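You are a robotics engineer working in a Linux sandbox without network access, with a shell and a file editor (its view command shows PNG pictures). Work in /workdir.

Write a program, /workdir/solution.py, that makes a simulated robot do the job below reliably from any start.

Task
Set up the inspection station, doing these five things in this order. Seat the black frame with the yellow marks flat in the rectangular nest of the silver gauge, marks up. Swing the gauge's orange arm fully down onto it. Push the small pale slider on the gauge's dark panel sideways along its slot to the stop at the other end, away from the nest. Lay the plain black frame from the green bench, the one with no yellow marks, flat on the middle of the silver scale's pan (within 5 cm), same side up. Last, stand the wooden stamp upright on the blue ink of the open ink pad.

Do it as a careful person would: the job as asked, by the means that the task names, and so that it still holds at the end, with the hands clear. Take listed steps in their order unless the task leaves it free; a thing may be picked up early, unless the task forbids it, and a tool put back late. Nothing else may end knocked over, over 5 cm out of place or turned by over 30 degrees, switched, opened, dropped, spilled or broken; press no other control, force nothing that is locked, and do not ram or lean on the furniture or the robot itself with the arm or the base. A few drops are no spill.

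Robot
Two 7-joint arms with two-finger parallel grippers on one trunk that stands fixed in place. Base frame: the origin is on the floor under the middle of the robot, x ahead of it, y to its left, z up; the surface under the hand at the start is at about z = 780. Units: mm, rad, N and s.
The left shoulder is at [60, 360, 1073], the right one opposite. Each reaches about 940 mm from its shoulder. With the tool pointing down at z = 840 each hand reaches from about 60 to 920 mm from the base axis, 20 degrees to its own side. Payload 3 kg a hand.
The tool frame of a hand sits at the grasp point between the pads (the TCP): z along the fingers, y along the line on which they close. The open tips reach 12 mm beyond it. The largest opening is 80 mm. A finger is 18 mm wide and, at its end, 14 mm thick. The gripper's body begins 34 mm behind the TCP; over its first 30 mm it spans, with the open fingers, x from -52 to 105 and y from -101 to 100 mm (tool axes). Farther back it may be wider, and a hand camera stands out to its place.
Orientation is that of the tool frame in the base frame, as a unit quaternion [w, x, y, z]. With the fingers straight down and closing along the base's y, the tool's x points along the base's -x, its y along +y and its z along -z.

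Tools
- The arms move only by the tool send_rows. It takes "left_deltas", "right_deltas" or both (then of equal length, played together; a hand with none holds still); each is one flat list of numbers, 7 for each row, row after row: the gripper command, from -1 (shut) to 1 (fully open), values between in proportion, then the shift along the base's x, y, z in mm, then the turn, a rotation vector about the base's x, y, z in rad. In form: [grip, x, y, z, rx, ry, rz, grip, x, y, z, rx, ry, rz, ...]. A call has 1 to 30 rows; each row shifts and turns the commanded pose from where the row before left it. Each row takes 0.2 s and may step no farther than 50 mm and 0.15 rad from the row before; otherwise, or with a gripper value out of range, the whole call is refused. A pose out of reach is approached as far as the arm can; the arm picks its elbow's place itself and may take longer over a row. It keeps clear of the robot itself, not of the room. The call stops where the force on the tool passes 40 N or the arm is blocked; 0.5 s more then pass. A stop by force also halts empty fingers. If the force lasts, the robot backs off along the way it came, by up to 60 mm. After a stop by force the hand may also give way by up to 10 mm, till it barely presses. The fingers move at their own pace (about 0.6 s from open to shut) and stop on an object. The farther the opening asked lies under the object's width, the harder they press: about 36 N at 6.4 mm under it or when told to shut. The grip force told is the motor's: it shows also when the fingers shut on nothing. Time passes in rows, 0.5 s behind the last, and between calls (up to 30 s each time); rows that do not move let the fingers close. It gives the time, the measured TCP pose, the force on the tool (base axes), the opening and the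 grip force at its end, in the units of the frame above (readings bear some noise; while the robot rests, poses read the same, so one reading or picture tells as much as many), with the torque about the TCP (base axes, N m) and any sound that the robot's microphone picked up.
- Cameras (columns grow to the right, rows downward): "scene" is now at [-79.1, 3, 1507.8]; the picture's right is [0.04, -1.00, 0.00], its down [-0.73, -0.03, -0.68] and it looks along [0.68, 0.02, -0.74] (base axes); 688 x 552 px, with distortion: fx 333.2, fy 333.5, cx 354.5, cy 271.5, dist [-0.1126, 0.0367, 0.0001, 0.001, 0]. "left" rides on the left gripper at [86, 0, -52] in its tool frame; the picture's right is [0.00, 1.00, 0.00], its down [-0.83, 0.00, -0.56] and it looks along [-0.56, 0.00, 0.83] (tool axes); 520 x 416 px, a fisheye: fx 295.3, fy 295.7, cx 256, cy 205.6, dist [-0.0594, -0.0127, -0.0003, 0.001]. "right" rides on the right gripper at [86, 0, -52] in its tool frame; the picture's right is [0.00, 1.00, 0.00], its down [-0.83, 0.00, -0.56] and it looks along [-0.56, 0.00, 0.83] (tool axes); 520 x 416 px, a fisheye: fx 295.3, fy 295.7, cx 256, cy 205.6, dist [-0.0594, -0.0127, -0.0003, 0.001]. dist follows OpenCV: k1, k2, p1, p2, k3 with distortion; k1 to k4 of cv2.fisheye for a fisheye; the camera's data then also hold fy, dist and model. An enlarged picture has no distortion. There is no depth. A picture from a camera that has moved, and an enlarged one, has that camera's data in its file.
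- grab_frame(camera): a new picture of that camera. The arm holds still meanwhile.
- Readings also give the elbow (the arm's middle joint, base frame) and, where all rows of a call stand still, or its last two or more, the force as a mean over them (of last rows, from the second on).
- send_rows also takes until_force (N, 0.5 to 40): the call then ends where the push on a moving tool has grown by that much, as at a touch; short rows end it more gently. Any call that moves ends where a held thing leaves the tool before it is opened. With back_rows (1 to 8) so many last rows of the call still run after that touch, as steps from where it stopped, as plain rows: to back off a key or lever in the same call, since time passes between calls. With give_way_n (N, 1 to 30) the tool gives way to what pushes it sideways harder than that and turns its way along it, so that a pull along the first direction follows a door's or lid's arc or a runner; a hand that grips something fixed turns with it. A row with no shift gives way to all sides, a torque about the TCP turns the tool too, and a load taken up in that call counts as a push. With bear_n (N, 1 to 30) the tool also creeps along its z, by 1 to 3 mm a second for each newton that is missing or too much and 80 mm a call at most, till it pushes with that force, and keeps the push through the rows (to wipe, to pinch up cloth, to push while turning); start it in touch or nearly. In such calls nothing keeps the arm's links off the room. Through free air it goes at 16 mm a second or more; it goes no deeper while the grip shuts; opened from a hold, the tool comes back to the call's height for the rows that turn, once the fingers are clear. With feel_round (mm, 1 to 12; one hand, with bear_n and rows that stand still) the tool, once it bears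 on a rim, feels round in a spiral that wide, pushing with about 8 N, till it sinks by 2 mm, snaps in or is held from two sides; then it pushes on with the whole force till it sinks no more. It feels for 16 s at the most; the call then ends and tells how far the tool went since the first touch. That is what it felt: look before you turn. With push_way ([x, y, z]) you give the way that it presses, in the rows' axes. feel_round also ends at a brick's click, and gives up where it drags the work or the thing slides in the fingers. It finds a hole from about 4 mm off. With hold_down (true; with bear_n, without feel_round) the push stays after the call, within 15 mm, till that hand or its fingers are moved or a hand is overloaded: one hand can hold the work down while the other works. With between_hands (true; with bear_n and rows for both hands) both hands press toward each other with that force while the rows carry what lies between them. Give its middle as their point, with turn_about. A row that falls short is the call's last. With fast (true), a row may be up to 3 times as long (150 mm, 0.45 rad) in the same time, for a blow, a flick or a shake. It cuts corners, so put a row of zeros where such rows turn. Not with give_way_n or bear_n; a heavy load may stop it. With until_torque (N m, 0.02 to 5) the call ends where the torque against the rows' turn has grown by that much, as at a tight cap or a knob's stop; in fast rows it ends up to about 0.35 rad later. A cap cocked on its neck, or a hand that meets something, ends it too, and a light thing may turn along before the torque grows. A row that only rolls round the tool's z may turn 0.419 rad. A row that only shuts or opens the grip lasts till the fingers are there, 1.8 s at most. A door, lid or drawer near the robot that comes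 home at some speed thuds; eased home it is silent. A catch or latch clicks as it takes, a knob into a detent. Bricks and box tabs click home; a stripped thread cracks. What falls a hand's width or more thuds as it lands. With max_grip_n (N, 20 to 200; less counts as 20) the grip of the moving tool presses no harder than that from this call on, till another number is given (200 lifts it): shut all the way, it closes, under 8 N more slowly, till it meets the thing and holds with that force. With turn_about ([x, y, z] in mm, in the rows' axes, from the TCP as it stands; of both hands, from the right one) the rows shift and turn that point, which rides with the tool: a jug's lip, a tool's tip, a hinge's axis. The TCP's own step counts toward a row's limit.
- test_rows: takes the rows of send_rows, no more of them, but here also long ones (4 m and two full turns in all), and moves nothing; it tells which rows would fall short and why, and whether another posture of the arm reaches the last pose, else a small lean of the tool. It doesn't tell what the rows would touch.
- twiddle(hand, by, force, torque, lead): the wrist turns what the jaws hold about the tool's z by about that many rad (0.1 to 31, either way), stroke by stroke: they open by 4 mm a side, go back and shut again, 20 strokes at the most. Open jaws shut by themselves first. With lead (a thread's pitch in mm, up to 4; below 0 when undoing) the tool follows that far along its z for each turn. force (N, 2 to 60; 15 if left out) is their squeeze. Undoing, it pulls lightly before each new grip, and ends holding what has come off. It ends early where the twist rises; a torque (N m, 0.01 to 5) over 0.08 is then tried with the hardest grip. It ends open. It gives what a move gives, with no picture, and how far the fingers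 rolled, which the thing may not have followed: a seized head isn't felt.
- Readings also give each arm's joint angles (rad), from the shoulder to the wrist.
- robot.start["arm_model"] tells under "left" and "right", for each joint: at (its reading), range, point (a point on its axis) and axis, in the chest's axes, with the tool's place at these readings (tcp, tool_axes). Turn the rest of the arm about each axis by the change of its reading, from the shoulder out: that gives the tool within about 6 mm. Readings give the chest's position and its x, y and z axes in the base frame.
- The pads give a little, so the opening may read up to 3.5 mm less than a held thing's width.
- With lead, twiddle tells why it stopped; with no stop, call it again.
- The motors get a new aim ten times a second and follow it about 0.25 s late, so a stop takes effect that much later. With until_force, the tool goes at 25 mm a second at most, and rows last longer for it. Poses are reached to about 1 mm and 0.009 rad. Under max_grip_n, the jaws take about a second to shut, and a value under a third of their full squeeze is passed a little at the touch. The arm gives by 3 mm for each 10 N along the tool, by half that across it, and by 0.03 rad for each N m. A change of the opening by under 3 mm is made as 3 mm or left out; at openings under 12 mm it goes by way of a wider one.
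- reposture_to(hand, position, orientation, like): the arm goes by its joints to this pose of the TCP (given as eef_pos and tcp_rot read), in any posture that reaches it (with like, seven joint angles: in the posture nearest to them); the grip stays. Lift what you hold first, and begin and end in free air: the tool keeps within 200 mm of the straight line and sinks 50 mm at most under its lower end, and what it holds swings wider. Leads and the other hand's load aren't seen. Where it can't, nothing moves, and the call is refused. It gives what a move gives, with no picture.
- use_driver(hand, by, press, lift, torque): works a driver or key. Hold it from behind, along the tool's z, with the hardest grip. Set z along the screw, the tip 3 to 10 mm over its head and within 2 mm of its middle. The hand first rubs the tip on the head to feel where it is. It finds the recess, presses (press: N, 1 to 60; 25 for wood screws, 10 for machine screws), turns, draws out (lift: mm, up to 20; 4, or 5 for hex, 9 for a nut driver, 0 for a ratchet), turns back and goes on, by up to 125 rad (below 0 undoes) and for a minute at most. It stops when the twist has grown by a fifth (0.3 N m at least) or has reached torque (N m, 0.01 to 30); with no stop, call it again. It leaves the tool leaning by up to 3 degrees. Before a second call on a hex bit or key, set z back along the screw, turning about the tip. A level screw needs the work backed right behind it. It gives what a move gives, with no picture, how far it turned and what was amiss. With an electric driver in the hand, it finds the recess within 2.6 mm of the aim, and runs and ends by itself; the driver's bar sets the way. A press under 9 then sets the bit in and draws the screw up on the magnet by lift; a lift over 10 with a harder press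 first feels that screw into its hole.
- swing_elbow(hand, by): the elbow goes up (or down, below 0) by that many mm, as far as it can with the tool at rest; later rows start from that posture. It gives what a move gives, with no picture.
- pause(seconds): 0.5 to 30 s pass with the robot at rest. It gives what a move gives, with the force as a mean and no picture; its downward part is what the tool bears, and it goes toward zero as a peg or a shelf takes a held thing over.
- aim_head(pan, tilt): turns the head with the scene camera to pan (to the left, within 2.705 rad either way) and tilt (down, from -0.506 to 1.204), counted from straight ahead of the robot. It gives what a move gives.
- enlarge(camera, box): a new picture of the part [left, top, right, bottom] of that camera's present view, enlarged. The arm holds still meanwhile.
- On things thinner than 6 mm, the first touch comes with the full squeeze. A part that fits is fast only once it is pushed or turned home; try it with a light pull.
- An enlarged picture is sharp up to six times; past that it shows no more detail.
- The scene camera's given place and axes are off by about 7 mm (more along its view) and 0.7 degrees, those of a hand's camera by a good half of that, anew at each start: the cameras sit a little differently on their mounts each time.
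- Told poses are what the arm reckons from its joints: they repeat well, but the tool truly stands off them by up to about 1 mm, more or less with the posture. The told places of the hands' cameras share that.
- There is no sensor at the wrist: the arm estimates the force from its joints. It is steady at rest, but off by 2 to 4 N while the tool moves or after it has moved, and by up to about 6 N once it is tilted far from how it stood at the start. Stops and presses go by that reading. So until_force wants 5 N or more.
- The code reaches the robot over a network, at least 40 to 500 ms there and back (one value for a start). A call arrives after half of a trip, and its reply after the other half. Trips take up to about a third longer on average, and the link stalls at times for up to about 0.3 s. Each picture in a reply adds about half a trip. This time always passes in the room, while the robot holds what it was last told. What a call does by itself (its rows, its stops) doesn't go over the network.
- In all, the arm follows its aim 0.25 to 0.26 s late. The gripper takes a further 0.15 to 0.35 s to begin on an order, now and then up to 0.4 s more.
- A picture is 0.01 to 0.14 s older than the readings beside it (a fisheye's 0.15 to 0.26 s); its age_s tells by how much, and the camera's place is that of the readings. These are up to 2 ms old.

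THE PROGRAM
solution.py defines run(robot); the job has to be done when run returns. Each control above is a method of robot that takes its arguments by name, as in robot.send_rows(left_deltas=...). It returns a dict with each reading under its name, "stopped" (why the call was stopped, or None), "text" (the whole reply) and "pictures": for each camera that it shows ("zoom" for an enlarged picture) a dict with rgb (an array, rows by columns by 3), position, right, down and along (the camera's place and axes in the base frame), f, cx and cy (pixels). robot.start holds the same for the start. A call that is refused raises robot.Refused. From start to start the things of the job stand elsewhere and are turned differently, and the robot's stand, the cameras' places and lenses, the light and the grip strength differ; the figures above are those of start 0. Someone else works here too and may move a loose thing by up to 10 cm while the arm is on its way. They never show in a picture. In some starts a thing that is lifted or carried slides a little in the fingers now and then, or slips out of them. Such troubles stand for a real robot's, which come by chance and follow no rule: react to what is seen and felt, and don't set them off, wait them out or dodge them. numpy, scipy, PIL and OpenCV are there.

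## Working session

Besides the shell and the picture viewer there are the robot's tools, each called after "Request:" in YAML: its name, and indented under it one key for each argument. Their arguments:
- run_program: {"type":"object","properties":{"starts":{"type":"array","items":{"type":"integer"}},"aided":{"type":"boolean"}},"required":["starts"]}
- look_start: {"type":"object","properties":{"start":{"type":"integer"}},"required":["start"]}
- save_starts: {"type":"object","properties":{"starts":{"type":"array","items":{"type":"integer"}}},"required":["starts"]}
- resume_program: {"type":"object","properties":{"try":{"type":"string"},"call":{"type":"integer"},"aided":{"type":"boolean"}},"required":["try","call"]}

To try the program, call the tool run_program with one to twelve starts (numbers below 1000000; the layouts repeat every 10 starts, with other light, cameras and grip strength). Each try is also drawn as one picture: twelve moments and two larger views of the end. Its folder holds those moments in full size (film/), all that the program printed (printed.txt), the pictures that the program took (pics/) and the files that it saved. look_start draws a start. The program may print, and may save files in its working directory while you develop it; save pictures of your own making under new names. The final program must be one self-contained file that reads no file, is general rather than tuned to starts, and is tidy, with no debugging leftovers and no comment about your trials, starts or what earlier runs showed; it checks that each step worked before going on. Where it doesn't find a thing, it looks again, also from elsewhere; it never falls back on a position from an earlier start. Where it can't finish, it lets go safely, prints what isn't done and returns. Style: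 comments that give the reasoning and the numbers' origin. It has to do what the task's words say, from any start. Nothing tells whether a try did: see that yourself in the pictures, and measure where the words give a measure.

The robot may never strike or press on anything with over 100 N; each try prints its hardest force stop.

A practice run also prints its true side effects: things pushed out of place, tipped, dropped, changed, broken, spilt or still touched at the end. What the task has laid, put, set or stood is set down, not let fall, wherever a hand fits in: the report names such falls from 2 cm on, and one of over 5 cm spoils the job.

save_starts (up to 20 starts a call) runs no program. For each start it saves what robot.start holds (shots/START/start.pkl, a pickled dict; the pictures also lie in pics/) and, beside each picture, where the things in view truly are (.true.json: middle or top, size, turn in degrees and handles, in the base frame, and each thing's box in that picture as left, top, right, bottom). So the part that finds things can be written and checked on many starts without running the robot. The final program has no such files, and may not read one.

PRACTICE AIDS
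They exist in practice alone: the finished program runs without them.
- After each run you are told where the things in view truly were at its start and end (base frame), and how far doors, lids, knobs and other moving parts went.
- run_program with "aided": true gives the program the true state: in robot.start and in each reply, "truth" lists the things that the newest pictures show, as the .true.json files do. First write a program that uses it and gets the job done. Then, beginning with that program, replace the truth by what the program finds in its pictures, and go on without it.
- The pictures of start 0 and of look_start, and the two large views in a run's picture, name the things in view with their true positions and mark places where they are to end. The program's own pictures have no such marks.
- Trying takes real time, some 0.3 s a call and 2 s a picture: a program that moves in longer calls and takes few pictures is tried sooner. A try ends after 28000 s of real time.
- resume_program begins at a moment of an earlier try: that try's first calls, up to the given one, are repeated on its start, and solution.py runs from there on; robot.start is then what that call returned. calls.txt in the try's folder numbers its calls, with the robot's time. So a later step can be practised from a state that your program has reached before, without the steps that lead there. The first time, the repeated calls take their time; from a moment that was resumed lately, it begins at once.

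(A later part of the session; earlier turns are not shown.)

```bash
cd /workdir && cat src/d_eyes.py
```

```text
# ---------------------------------------------------------------- keeping track of the things

SIGHTED = .33  # search score: a thing in full view gets 0.5 or more, most look-alikes under 0.3
GLIMPSED = .16  # what a tilted or half hidden thing gets: worth a close look
FITS = .65  # share of its outline that a thing in its place shows; one that slid along an edge shows about half
STRAY = 170  # how far to search round a thing's last place: a move of 100 mm and the survey's error


class Watch:
    """Knows where the things are, and looks again where it is in doubt."""

    def __init__(self, robot):
        self.robot = robot
        self.arms = [Arm(robot, "left"), Arm(robot, "right")]
        self.arm = None  # the one at work; the other rests
        self.things = self.gauge, self.scale, self.marked, self.plain, self.stamp, self.pad = make_things()
        self.loose = self.marked, self.plain, self.stamp
        self.lever_angle = 85.0  # raised, till it is measured
        self.troubled = False  # the last attempt went wrong

    def hinge(self, angle):
        return self.gauge.pose @ Pose(PIVOT, turn(Y, angle))

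    def placed_models(self, but=()):
        models = [(thing.model, thing.pose) for thing in self.things if thing.pose and thing not in but]
        return models + ([(LEVER_MODEL, self.hinge(self.lever_angle))] if self.gauge.pose else [])

    def obstacles(self, but=()):
        return np.vstack([pose(model.skin) for model, pose in self.placed_models(but)])

    def level_under(self, thing, point):
        """Height of what a thing would rest on at a point."""
        tops = (self.gauge, (78, 98), NEST_FLOOR), (self.scale, (145, 115), PAN[2]), (self.pad, (53, 35), INK_TOP)
        for base, half, top in tops if thing in self.loose else ():
            if base.pose and np.all(np.abs(base.pose.inv()(point)[:2]) < half):
                return BENCH + top
        return BENCH

    def settled(self, thing, pose):
        """The nearest pose in which a thing rests evenly on what is under it."""
        rest = thing.rest_like(pose)
        place = pose @ rest.inv()
        return lying(*place.p[:2], self.level_under(thing, place.p), place.yaw) @ rest

    def rest(self, but=None):
        for arm in sorted(self.arms, key=lambda arm: arm is not self.arm):
            if arm is not but and np.linalg.norm(arm.tool.p - arm.rest.p) > 10:
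                arm.travel(arm.rest)
        self.arm = but

    def use(self, arm):
        self.rest(but=arm)
        if not arm.calibrated:
            self.calibrate(arm)

    def use_arm_for(self, point):
        """The arm at work stays at it while the point is close enough for a good look."""
        near = self.arm and self.arm.polar(Pose(point))[0] < 730 and self.arm.slack(Pose(point, DOWN)) > 0
        self.use(self.arm if near else min(self.arms, key=lambda arm: arm.polar(Pose(point))[0]))

    def overviews(self):
        """Views of the whole bench: first from rest, then from other places."""
        self.rest()
        for pan, tilt, bearing in ((0, .85, 20), (-.5, .95, -25), (.5, .95, -55)):
            self.robot.aim_head(pan=pan, tilt=tilt)
            yield View(self.robot.grab_frame(camera="scene")["pictures"]["scene"])
            for arm in self.arms:
                self.rest(but=arm)
                arm.travel(arm.from_polar([440, bearing * arm.outward, BENCH + 420, 0, -24, 0]))
                yield arm.view()
            self.rest()

    def survey(self, things):
        """Finds things anywhere on the bench, to about 30 mm."""
        best = {thing: (0.0, None) for thing in things}
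        for count, view in enumerate(self.overviews(), 1):
            own_screens = view.screens
            for thing in things:
                # The gauge's plate would pass for the scale.
                hide_gauge = thing is self.scale and self.gauge.pose
                view.screens = own_screens + ([(GAUGE_BLOCK, self.gauge.pose)] if hide_gauge else [])
                best[thing] = max(best[thing], search(thing, view), key=lambda sighting: sighting[0])
                thing.pose = best[thing][1] if best[thing][0] > GLIMPSED else None
            if count >= 3 and all(score > SIGHTED for score, _ in best.values()):  # three views cover the bench once
                return

    def calibrate(self, arm):
        """Finds how a hand camera sits on its mount, from three views of the gauge that differ in spin.

        The told place is some mm off, more than the 3 mm of play that a frame has in the nest.
        """
        views = []
        if self.gauge.pose is None:
            self.survey([self.gauge])
            self.rest(but=arm)
        if self.gauge.pose is None:
            raise Lost("the gauge is nowhere to be seen")
        for bearing, spin in ((0, 0), (20, 60), (-20, -60)):
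            arm.travel(arm.viewpoint(self.gauge.pose((20, -40, NEST_FLOOR)), 340, bearing, spin))
            views.append(arm.view())
            if self.lever_angle < 45:
                views[-1].screens += self.placed_models(but=[self.gauge])
        score, guess = search(self.gauge, views[0], around(self.gauge.pose.p, STRAY))
        if score > GLIMPSED:
            pose, share, mount = fit(self.gauge.model, lying(*guess.p[:2], BENCH, guess.yaw), views,
                                     reaches=(16, 10, 6, 4, 3, 2.5, 2.5), mount_leeway=MOUNT)
            if share > FITS:
                self.gauge.pose, arm.mount, arm.calibrated = pose, mount, True
                return
        self.gauge.pose = None
        raise Trouble("the gauge does not show well enough to calibrate the camera")

    def measure(self, thing, guess, view):
        """(share, pose) of a thing near a guess: resting evenly, unless it clearly does not."""
        flat, share, _ = fit(thing.model, self.settled(thing, guess), [view])
        if thing in self.loose and share < .9:
            free_share, free = fit_propped(thing.model, guess, [view])
            if free_share > share + .1:
                return free_share, free
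        return share, flat

    def spot(self, thing, view):
        """Measures a thing at or round its last place; tells whether the view shows it."""
        own_screens = view.screens
        view.screens = own_screens + self.placed_models(but=[thing])
        share, pose = self.measure(thing, thing.pose, view)
        level, loose = self.level_under(thing, thing.pose.p), thing in self.loose
        for foot in (level, BENCH + 35):  # a thing that has fallen may be propped up on the gauge
            score, guess = search(thing, view, around(thing.pose.p, STRAY), foot)
            if score > (GLIMPSED if loose else SIGHTED):
                new_share, new_pose = self.measure(thing, guess, view)
                if new_share > share + .05:  # a half hidden thing fits in more ways than one
                    share, pose = new_share, new_pose
            if share > FITS or not loose:
                break
        found = share > FITS and marks_fit(thing, pose, view)
        view.screens = own_screens
        if found:
            thing.pose = pose
        return found

    def find(self, thing):
        """Measures a thing from close by. Failing that, from other sides; then the whole bench is searched."""
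        thing.not_at = []
        for _ in range(3):
            if thing.pose is None:
                self.survey([thing])
            if thing.pose is None:
                break
            middle = thing.pose((0, 0, 15))
            self.use_arm_for(middle)
            for distance, bearing, spin in ((330, 0, 0), (420, 30, 45), (420, -30, -45)):
                self.arm.travel(self.arm.viewpoint(middle, distance, bearing, spin))
                view = self.arm.view()
                if self.spot(thing, view):
                    thing.not_at = []
                    return view
            thing.not_at.append(thing.pose.p[:2])
            thing.pose = None
        raise Lost(f"the {thing.name} is nowhere to be seen")

    def look_across(self, thing, view):
        """Measures height and tilt, which one view leaves open by several mm, with a second view across the first."""
        arm, middle, guesses = self.arm, thing.pose((0, 0, 15)), [thing.pose]
        if arm.polar(Pose(middle))[0] > 560:
            arm.travel(arm.viewpoint(middle, 300, lean=58))
        else:  # no room for the hand on the robot's side
            arm.travel(arm.viewpoint(middle, 300, -150 * arm.outward, lean=35))
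        views = [view, arm.view()]
        if self.spot(thing, views[1]):
            guesses.append(thing.pose)
        for view in views:
            view.screens = view.screens + self.placed_models(but=[thing])
        share, pose = max((fit_propped(thing.model, guess, views) for guess in guesses), key=lambda found: found[0])
        if share < FITS - .1:
            raise Trouble(f"two views of the {thing.name} do not agree")
        # The fit errs by up to 6 mm at a corner and 3 in height. A frame with no more than a lug
        # on the nest's fence stands 9 high there, and one on a folded cloth lies 6 high.
        even = fit(thing.model, self.settled(thing, pose), views)[0]
        off = pose(thing.model.skin) - even(thing.model.skin)
        thing.pose = even if np.linalg.norm(off, axis=1).max() < 7.5 and off[:, 2].mean() < 3.5 else pose

    def locate(self, thing, base):
        """The pose of a loose thing in the axes of what it belongs on."""
        self.find(base)
        view = self.find(thing)
        for other in self.loose:  # the hand will have to keep off these
            if other is not thing and other.pose and view.shows(other.pose.p[None], margin=60)[0]:
                self.spot(other, view)
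        if self.troubled or thing.pose.tilt > .5 or abs(thing.pose.p[2] - BENCH) > .5:
            self.look_across(thing, view)
        return base.pose.inv() @ thing.pose

    def free_places(self, half):
        """Poses near the middle of the bench in which a rectangle of some half sizes lies on bare green."""
        cell = 5
        ground = level_grid(200, 720, -550, 550, BENCH, cell)
        bare = np.zeros(ground.shape[:2], np.uint8)
        # Glare and the arms hide other parts in each view. The rim of 15 mm covers how far the views differ.
        for view in islice(self.overviews(), 3):
            green = view.shows(ground) & (view.sample(view.looks(OPEN), view.pixels(ground)) > .5)
            bare |= cv2.erode(green.astype(np.uint8), np.ones((7, 7)))
        taken = np.round((self.obstacles()[:, :2] - ground[0, 0, :2]) / cell).astype(int)
        bare[tuple(np.clip(taken, 0, np.array(bare.shape) - 1).T)] = 0
        poses, patch = [], level_grid(-150, 150, -150, 150, 0, cell)
        for yaw in range(0, 360, 45):
            shape = np.all(np.abs(patch @ turn(Z, yaw))[..., :2] < half, axis=-1).astype(np.uint8)
            places = ground[cv2.erode(bare, shape, borderValue=0) > 0]
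            for _ in range(4):
                if len(places):
                    place = places[np.linalg.norm(places - (430, 0, BENCH), axis=1).argmin()]  # both hands reach here
                    places = places[np.linalg.norm(places - place, axis=1) > 120]
                    poses.append(lying(*place, yaw))
        return poses

    def view_gauge(self, point, distance, bearing, lean=None):
        """A view of a point on the gauge (its own axes), with the gauge measured anew in it."""
        if self.gauge.pose is None:
            self.find(self.gauge)
        self.use_arm_for(self.gauge.pose(point))
        self.arm.travel(self.arm.viewpoint(self.gauge.pose(point), distance, bearing * self.arm.outward, lean=lean))
        view = self.arm.view()
        if not self.spot(self.gauge, view):
            self.gauge.pose = None
            raise Trouble("the gauge is not where it was")
        return view

    def read_lever(self, bearing):
        """The angle of the gauge's arm, seen from a side since it hardly shows from the front."""
        view = self.view_gauge(PIVOT + (-60, 0, 40), 360, bearing, lean=46)
        angles = np.arange(-4, 112, 2.0)
        scores = np.nan_to_num([agreement(LEVER_MODEL, self.hinge(angle), view, ORANGE) for angle in angles])
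        if scores.max() < .4:
            raise Trouble("the gauge's arm does not show")
        start = self.hinge(angles[scores.argmax()])
        pose, _, _ = fit(LEVER_MODEL, start, [view], np.array([.5, .5, .5, .01, 5, .01]), (8, 5, 3, 2.5), start)
        along = self.gauge.pose.R.T @ pose.R[:, 0]
        self.lever_angle = float(np.degrees(np.arctan2(-along[2], along[0])))
        return self.lever_angle

    def read_slider(self, bearing):
        """How far the slider is from the nest's end of its slot."""
        view = self.view_gauge(SLIDER + (0, -SLIDER_TRAVEL / 2, 0), 260, bearing)
        places = [self.gauge.pose @ Pose(SLIDER - travel * Y) for travel in np.arange(-2, SLIDER_TRAVEL + 2.5)]
        scores = np.nan_to_num([agreement(SLIDER_MODEL, place, view, WHITE) for place in places])
        if scores.max() < .4:
            raise Trouble("the slider does not show")
        start = places[scores.argmax()]
        pose, _, _ = fit(SLIDER_MODEL, start, [view], np.array([1, 3, 1, .01, .01, .01]), (5, 3, 2.5), start)
        return float(SLIDER[1] - self.gauge.pose.inv()(pose.p)[1])
```

```bash
cd /workdir && cat src/e_job.py
```

```text
# ---------------------------------------------------------------- picking and placing

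# pose: the tool in the thing's axes; width: of the thing there; opening: to go in with;
# slide: the thing's leeway in the fingers, in tool axes.
Hold = namedtuple("Hold", "pose width opening slide cost")
Plan = namedtuple("Plan", "cost arm hold base goal")  # goal: the thing in the axes of the base it is to stand on

HOVER = 40  # above a hold: the fingertips are then over the top of a frame, or of the stamp
ALONG_THE_PADS = np.array([20, .3, 20, .3, 10, .3])
ANY_WAY = np.array([20, .3, 20, 10, 10, 10])
EASY = 60  # cost of a plan: one that is short of room for the fingers, or has failed before, is above this


def frame_holds(for_nest):
    """Across the back wall, the tips 17 above the foot and so above the nest's fence.

    The middle of the wall twists the pads least. Off the middle and tilted, the hand keeps off a
    neighbour, or reaches a frame that lies close to the robot. Where the wall is out of reach the
    cross beam serves, though the pads get only 8 mm of it, or the front bar, which is too low for the fence.
    """
    wall, beam, bar = (-73.75, 29, 2.5, 24, 0), (7.7, 26, 11.5, 30, 35), (67.7, 17, 14.6, 34, 32)
    return [Hold(Pose((7 + along, y, z - pitch / 10), hand_axes(yaw, pitch)), width, opening, ALONG_THE_PADS,
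                 cost + abs(along) / 4)
            for y, z, width, opening, cost in ((wall, beam) if for_nest else (wall, beam, bar))
            for along, yaw, pitch in product((0, -25, 25, -48, 48), (0, 180), (0, -10, -20))]


def stamp_holds(pose):
    """By the ball of the handle.

    A standing stamp is taken a little under the ball's equator, from any side. A lying one is
    taken over the equator, which keeps the tips off the bench, and at a slant to its handle: the
    hand then stands it up by swinging through the vertical. Where its ball is hemmed in, an end
    of its block serves to lay it somewhere else first.
    """
    if pose.tilt < 45:
        return [Hold(Pose(BALL - 2.5 * Z, hand_axes(yaw, pitch)), 31, 60, ANY_WAY, abs(wrap(yaw, 90)) / 10)
                for yaw in range(0, 360, 30) for pitch in (0, -15, -30, -45)]
    up = pose.R[2]
    upward = np.degrees(np.arctan2(up[1], up[0]))
    holds = [Hold(Pose(BALL + 4.5 * up, hand_axes(upward + yaw, pitch)), 31, 44, ANY_WAY, 0)
             for yaw in (0, 180) for pitch in (50, -70, -80, 70, 90, -90, 110, -110, -125)]
    for end, side, slant, closing in product((1, -1), (1, -1), (20, 45, 70, 90, 110), (Z, -Z)):
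        fingers = -turn(Z, side * slant) @ (end * X)  # slanted from the block's length, never over the handle's neck
        axes = np.column_stack([np.cross(closing, fingers), closing, fingers])
        holds.append(Hold(Pose((21 * end, 5 * end * side, 8), axes), 16, 30, ALONG_THE_PADS, 5))
    return holds


def crowding(tool, others, fingers=None):
    """What speaks against a tool pose for lack of room, among the skin points of other things."""
    room = min(HAND.gap(tool, others), tool(HAND.skin)[:, 2].min() - BENCH) - 3
    if room <= 0:
        return np.inf
    # The fingers feel their way down, so they may try a tight place if there is no other.
    return 2 * max(17 - room, 0) + (12 * max(5 - fingers.gap(tool, others), 0) if fingers else 0)


class Mover(Watch):
    """Takes loose things from where they are to where they belong."""

    def __init__(self, robot):
        super().__init__(robot)
        self.bench = Thing("bench", None, None, None)
        self.bench.pose = Pose()
        self.load = self.hold = None  # the held thing, and how it is held
        self.grasp = self.way_back = None  # its pose in the tool; the tool where it was picked
        self.fallen = False  # it got to its present place by a fall

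    def plans(self, thing, pose, base, goals, limit):
        """The ways to take a thing from a pose to one of some goals that cost less than a limit."""
        others = self.obstacles(but=[thing])
        for hold in stamp_holds(pose) if thing is self.stamp else frame_holds(for_nest=base is self.gauge):
            start, ends = pose @ hold.pose, [base.pose @ goal @ hold.pose for goal in goals]
            for arm in self.arms:
                first = hold.cost + arm.strain(start) + 2 * (arm is not self.arm)
                if first < limit:
                    first += crowding(start, others, gripper_model(hold.opening))
                for goal, end in zip(goals, ends) if first < limit else ():
                    cost = first + arm.strain(end)
                    if cost < limit:
                        cost += crowding(end, others) + abs(arm.polar(start)[3] - arm.polar(end)[3]) / 30
                    if cost < limit:
                        yield Plan(cost, arm, hold, base, goal)

    def aims(self, thing, base, goals):
        """The goals; if no hand gets there in one go, places on the bench from which one does; and for a
        lying stamp, places where it lies better or nearly stands. First by easy plans, then by any."""

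        @lru_cache
        def stops():
            return self.free_places((65, 65) if thing is self.stamp else (110, 90))  # its size and 15 mm round it

        def leading_to(place, aims, poses):
            return [pose for pose in poses if any(self.plans(thing, pose, place, aims, limit))]

        def resting(rest):
            return [stop @ rest @ lying(0, 0, 0, roll) for stop in stops() for roll in (0, 180)]

        for limit in (EASY, np.inf):
            yield base, goals, limit
            yield self.bench, leading_to(base, goals, stops()), limit
            if thing.pose.tilt > 45:
                yield self.bench, leading_to(self.bench, stops(), resting(ON_LONG_SIDE)), limit
                yield self.bench, resting(ON_SHORT_EDGE), limit

    def plan(self, thing, base, goals):
        """The easiest plan that the robot's own test finds in reach."""
        for place, aims, limit in self.aims(thing, base, goals):
            plans = sorted(self.plans(thing, thing.pose, place, aims, limit), key=lambda plan: plan.cost)
            tests = Counter()
            for plan in plans:
                arm, start, end = plan.arm, thing.pose @ plan.hold.pose, place.pose @ plan.goal @ plan.hold.pose
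                tests[arm] += 1
                if tests[arm] <= 10:
                    self.rest(but=arm)
                    if arm.can_follow(arm.route(arm.tool, start) + arm.route(start, end, BENCH + 110)):
                        return plan
        raise Trouble(f"no hand can take the {thing.name} to the {base.name}")

    def pick(self, thing, hold):
        arm = self.arm
        arm.opening = hold.opening
        arm.travel((thing.pose @ hold.pose).shifted(HOVER * Z))
        # The last look before the fingers go down: someone may have moved it meanwhile.
        view = arm.view()
        view.screens += self.placed_models(but=[thing])
        pose, share, _ = fit(thing.model, thing.pose, [view])
        if share > FITS and np.linalg.norm(pose(hold.pose.p) - thing.pose(hold.pose.p)) < 15:
            thing.pose = pose
        elif np.linalg.norm(thing.pose.p - thing.doubted_at) > 5:  # found there once more, it is this view that is poor
            thing.doubted_at = thing.pose.p
            raise Trouble(f"the {thing.name} may have moved")
        target = thing.pose @ hold.pose
        arm.move([target.shifted(HOVER * Z)], SLOW)
        if arm.feel(target) and arm.tool.p[2] > target.p[2] + 7:
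            arm.failures.append(target)
            raise Trouble(f"the hand met something on its way down to the {thing.name}")
        arm.grip(0, max_grip_n=200)
        self.hold, self.grasp, self.way_back = hold, arm.tool.inv() @ thing.pose, arm.tool
        if not self.holding():
            arm.failures.append(target)
            raise Trouble(f"the fingers did not close on the {thing.name}")
        self.load = thing

    def holding(self):
        """The pads give, so the width may read up to 3.5 mm short; empty fingers read 0."""
        return not self.arm.slipped and max(self.hold.width - 6, 1) < self.arm.width < self.hold.width + 3

    def look_in_hand(self):
        """Checks that the load is still held, and measures whether it has slid in the fingers."""
        arm, thing = self.arm, self.load
        if not self.holding():
            raise Trouble(f"the {thing.name} slipped out")
        view, held = arm.view(), arm.tool @ self.grasp
        fits = [fit(thing.model, held, [view], self.hold.slide, reaches, about=arm.tool)
                for reaches in ((8, 5, 3, 2.5), (30, 20, 12, 8, 5, 3, 2.5))]
        pose, share, _ = max(fits, key=lambda found: found[1])
        # So close up the fit is good to 2.5 mm and 3 degrees; the measurement before the pick is better than that.
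        change = held.inv() @ pose
        slid = np.linalg.norm(change.p) > 2.5 or Rotation.from_matrix(change.R).magnitude() > np.radians(3)
        if slid and share > FITS - .15:
            self.grasp = arm.tool.inv() @ pose
        thing.pose = arm.tool @ self.grasp
        return view

    def carry_route(self, end):
        """The lowest way to above a tool pose on which load and hand clear everything: a slip then falls least."""
        arm, thing = self.arm, self.load
        others, skin = self.obstacles(but=[thing]), np.vstack([self.grasp(thing.model.skin), HAND.skin])
        hang = max(pose.p[2] - pose(skin)[:, 2].min() for pose in (arm.tool, end))
        bounds = np.column_stack([thing.model.skin.min(0), thing.model.skin.max(0)])
        body = Model([(HIDDEN, *bounds.ravel())], spacing=500)
        # The small things about the bench, which have no models, are up to 46 high.
        for above in range(60, 130, 10):
            route = arm.route(arm.tool, end, BENCH + above + hang)[:-1]
            poses = [pose for a, b in zip(route, route[1:]) for pose in arm.between(a, b, NEAR)]
            if all(body.gap(pose @ self.grasp, others) > 12 and HAND.gap(pose, others) > 12 for pose in poses):
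                break
        return route

    def put(self, base, goal):
        arm, thing = self.arm, self.load

        def target():
            return base.pose @ goal @ self.grasp.inv()

        arm.move([arm.tool.shifted(25 * Z)], SLOW)
        self.look_in_hand()
        # The gauge is screwed down; the scale and the pad may have been moved meanwhile.
        in_doubt = base in (self.scale, self.pad)
        for _ in range(5):
            arm.move(self.carry_route(target()))
            view, expected = self.look_in_hand(), base.pose
            if in_doubt and not self.spot(base, view):
                self.look_from_higher(base)
                in_doubt = np.linalg.norm(base.pose.p - expected.p) > 5  # else the load merely hid it
            elif np.linalg.norm((target().p - arm.tool.p)[:2]) < 12:
                break
        else:
            raise Trouble(f"the {base.name} does not stay in its place")
        if arm.feel(at_height(arm.tool, target().p[2] + 22)):
            raise Trouble(f"the {thing.name} met something, or slipped, on its way down")
        # A frame that lands on the nest's fence is off by little more than its play: try round about.
        for x, y in ((0, 0), (0, 3), (0, -3), (3, 0), (-3, 0)) if base is self.gauge else ((0, 0), (0, 0)):
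            self.look_in_hand()
            arm.move([target().shifted((x, y, 20))], SLOW)
            arm.feel(target().shifted((x, y, -8)))
            if not self.holding():
                raise Trouble(f"the {thing.name} slipped out")
            # The fence is 14 high. A stamp that hangs askew touches early, and rights itself.
            if arm.tool.p[2] < target().p[2] + (14 if thing is self.stamp else 6):
                return self.let_go()
            arm.move([at_height(arm.tool, target().p[2] + 22)], SLOW)
        arm.failures.append(target())
        raise Trouble(f"the {thing.name} met something before it was down")

    def look_from_higher(self, base):
        """Searches for the goal with the load in hand, from higher up and with the camera facing down."""
        arm = self.arm
        for twist in (0, 50):
            polar = arm.polar(arm.tool)
            polar[[0, 2, 4]] = np.clip(polar[0], *TURNING_RING), CRUISE + 30, np.clip(polar[4], -25, 0)
            polar[3] -= twist * np.sign(polar[3] - arm.wrist_middle)
            arm.move(arm.route(arm.tool, arm.from_polar(polar)))
            if self.spot(base, self.look_in_hand()):
                return
        raise Trouble(f"the {base.name} is not where it was")

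    def let_go(self):
        """Opens the hand and lifts it off. The load is taken to be where it was set down, or under where it fell."""
        arm, thing, self.load = self.arm, self.load, None
        held = arm.tool @ self.grasp
        thing.pose = self.settled(thing, held)
        self.fallen = held.p[2] > thing.pose.p[2] + 20
        arm.grip(self.hold.opening)
        arm.send(arm.rows([arm.tool.shifted(HOVER * Z)], SLOW))
        arm.opening = 80  # wide open, the fingers hide least from the camera

    def recover(self):
        """After trouble: a load goes back to where it was picked, and the hand draws back open."""
        arm = self.arm
        if self.load:
            if self.holding():
                arm.send(arm.rows([*self.carry_route(self.way_back), self.way_back.shifted(20 * Z)], NEAR))
            if self.holding():
                arm.feel(at_height(arm.tool, self.way_back.p[2] - 15))
            self.let_go()
        elif arm:
            arm.grip(min(arm.width + 22, 80))
            if arm.tool.p[2] < CRUISE + 70:
                arm.send(arm.rows([arm.tool.nudged([0, 0, -50, 0, 0, 0])], SLOW))
            arm.opening = 80

    def bring(self, thing, base, goals):
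        plan = self.plan(thing, base, goals)
        self.use(plan.arm)
        self.pick(thing, plan.hold)
        self.put(plan.base, plan.goal)


# ---------------------------------------------------------------- the job

ROUNDS = 20


class Job(Mover):
    """Each step tells whether a look shows it done, and else has a go at it.

    A thing that has fallen into its place is taken up and set down again.
    """

    def __init__(self, robot):
        super().__init__(robot)
        self.round = 0
        self.aim = np.zeros(2)  # in the nest

    def look_round(self):
        self.survey(self.things)
        return True

    def seat_marked_frame(self):
        at = self.locate(self.marked, self.gauge)
        if np.abs(at.p[:2]).max() < 10 and abs(wrap(at.yaw + 90)) < 6 and not self.fallen:
            if at.tilt < .5 and abs(at.p[2] - NEST_FLOOR) < .5:
                return True
            self.aim = np.clip(self.aim + 2.5 * unit(at.R[:2, 2]), -4, 4)  # away from the side that is up on the fence
        # Back wall toward the robot: the arm's pin then lands on the yellow bar.
        self.bring(self.marked, self.gauge, [lying(*self.aim, NEST_FLOOR, -90)])
        return False

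    def lower_lever(self):
        angle = self.read_lever(bearing=(-32, -32, 60)[self.round % 3])
        if angle < 3:
            return True
        arm = self.arm

        def hold_at(angle):
            """At the bar's tip, below the knob. The hand turns less than the bar, which rolls between the pads."""
            raised = np.clip(angle / 85, 0, 1)
            point = self.hinge(angle)((-157 - 3 * raised, 0, 8 - 8 * raised))
            return Pose(point, hand_axes(self.gauge.pose.yaw, 35 + 25 * raised))

        back = [0, 0, -65, 0, 0, 0]
        arm.opening = 44
        arm.travel(hold_at(angle).nudged(back))
        if arm.feel(hold_at(angle)):
            raise Trouble("the hand met something on its way to the gauge's arm")
        arm.grip(0, max_grip_n=20)
        if not 17 < arm.width < 26:  # the bar is 22 wide
            raise Trouble("the fingers did not close on the gauge's arm")
        # It is held all the way, as it would fall the last third, and eased onto the frame.
        arm.move([hold_at(on) for on in np.linspace(angle, min(angle, 7), int(angle / 4) + 2)[1:]], SLOW, tolerance=15)
        arm.feel(hold_at(-3), force=min(10 + 5 * self.round, 30), step=1.5)
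        self.lever_angle = 0.0
        arm.grip(44)
        arm.move([arm.tool.nudged(back)], SLOW)
        arm.opening = 80
        return False

    def push_slider(self):
        travel = self.read_slider(bearing=(0, 25, -25)[self.round % 3])
        if travel > SLIDER_TRAVEL - 2.5:
            return True
        # The sides of the shut fingers push, so that the wide hand lies along the gauge's arm, not across it.
        others, ways, onward = self.obstacles(), [], -self.gauge.pose.R[:, 1]
        for yaw, lean in product((90, -90), (0, 12, 18)):
            tips = 12 * np.cos(np.radians(lean)) + 14 * np.sin(np.radians(lean))
            # Tips 6 under the slider's top and 4 over the panel; its half width and a finger's make 15.5.
            touch = self.gauge.pose @ Pose(SLIDER + (0, 15.5 - travel, tips - 6), turn(Y, -lean) @ hand_axes(yaw))
            start = touch.shifted(-7 * onward)
            end = touch.shifted((SLIDER_TRAVEL - travel + min(4 + 2 * self.round, 10)) * onward)
            for arm in self.arms:
                cost = lean / 3 + arm.strain(start) + crowding(start, others) + 2 * (arm is not self.arm)
                ways.append((cost, arm, start, end))
        cost, arm, start, end = min(ways, key=lambda way: way[0])
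        if cost == np.inf:
            raise Trouble("no hand can get at the slider")
        self.use(arm)
        arm.opening = 0
        arm.travel(start.shifted(HOVER * Z))
        if arm.feel(start):
            arm.failures.append(start)
            raise Trouble("the hand met something on its way to the slider")
        arm.feel(end, force=32)  # a slider takes up to 25 N
        clear = arm.tool.shifted(-6 * onward)
        arm.move([clear, clear.shifted(HOVER * Z)], SLOW, tolerance=15)
        arm.opening = 80
        return False

    def lay_plain_frame(self):
        at = self.locate(self.plain, self.scale)
        if np.linalg.norm((at.p - PAN)[:2]) < 30 and at.tilt < 3 and abs(at.p[2] - PAN[2]) < 8 and not self.fallen:
            return True
        self.bring(self.plain, self.scale, [lying(*PAN, yaw) for yaw in range(0, 360, 90)])
        return False

    def stand_stamp(self):
        if self.round:  # it may have tipped over since
            self.stamp.rests = STAMP_RESTS
        at = self.locate(self.stamp, self.pad)
        corners = at([(x, y, 0) for x in (-31, 31) for y in (-16, 16)])
        if np.all(np.abs(corners[:, :2]) < (48, 29)) and at.tilt < 8 and not self.fallen:
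            return True
        self.bring(self.stamp, self.pad, [lying(0, 0, INK_TOP, yaw) for yaw in (0, 180)])
        return False

    def carry_out(self, step):
        losses = 0
        for self.round in range(ROUNDS):
            try:
                done, self.troubled = step(), False
                if done:
                    return True
            except (Trouble, self.robot.Refused) as trouble:
                print(f"Trouble: {trouble}.")
                self.troubled = True
                self.recover()
                losses += isinstance(trouble, Lost)
                if losses == 2:
                    break
        return False


def run(robot):
    job = Job(robot)
    steps = [("look over the bench", job.look_round),
             ("seat the marked frame in the nest", job.seat_marked_frame),
             ("swing the gauge's arm down", job.lower_lever),
             ("push the slider to its stop", job.push_slider),
             ("lay the plain frame on the scale", job.lay_plain_frame),
             ("stand the stamp on the ink", job.stand_stamp)]
    try:
        while steps and job.carry_out(steps[0][1]):
            steps.pop(0)
        job.rest()
    except (Trouble, robot.Refused) as trouble:
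        print(f"Stopped: {trouble}.")
    print("Not done: " + "; ".join(name for name, _ in steps) + "." if steps else "The inspection station is set up.")
```

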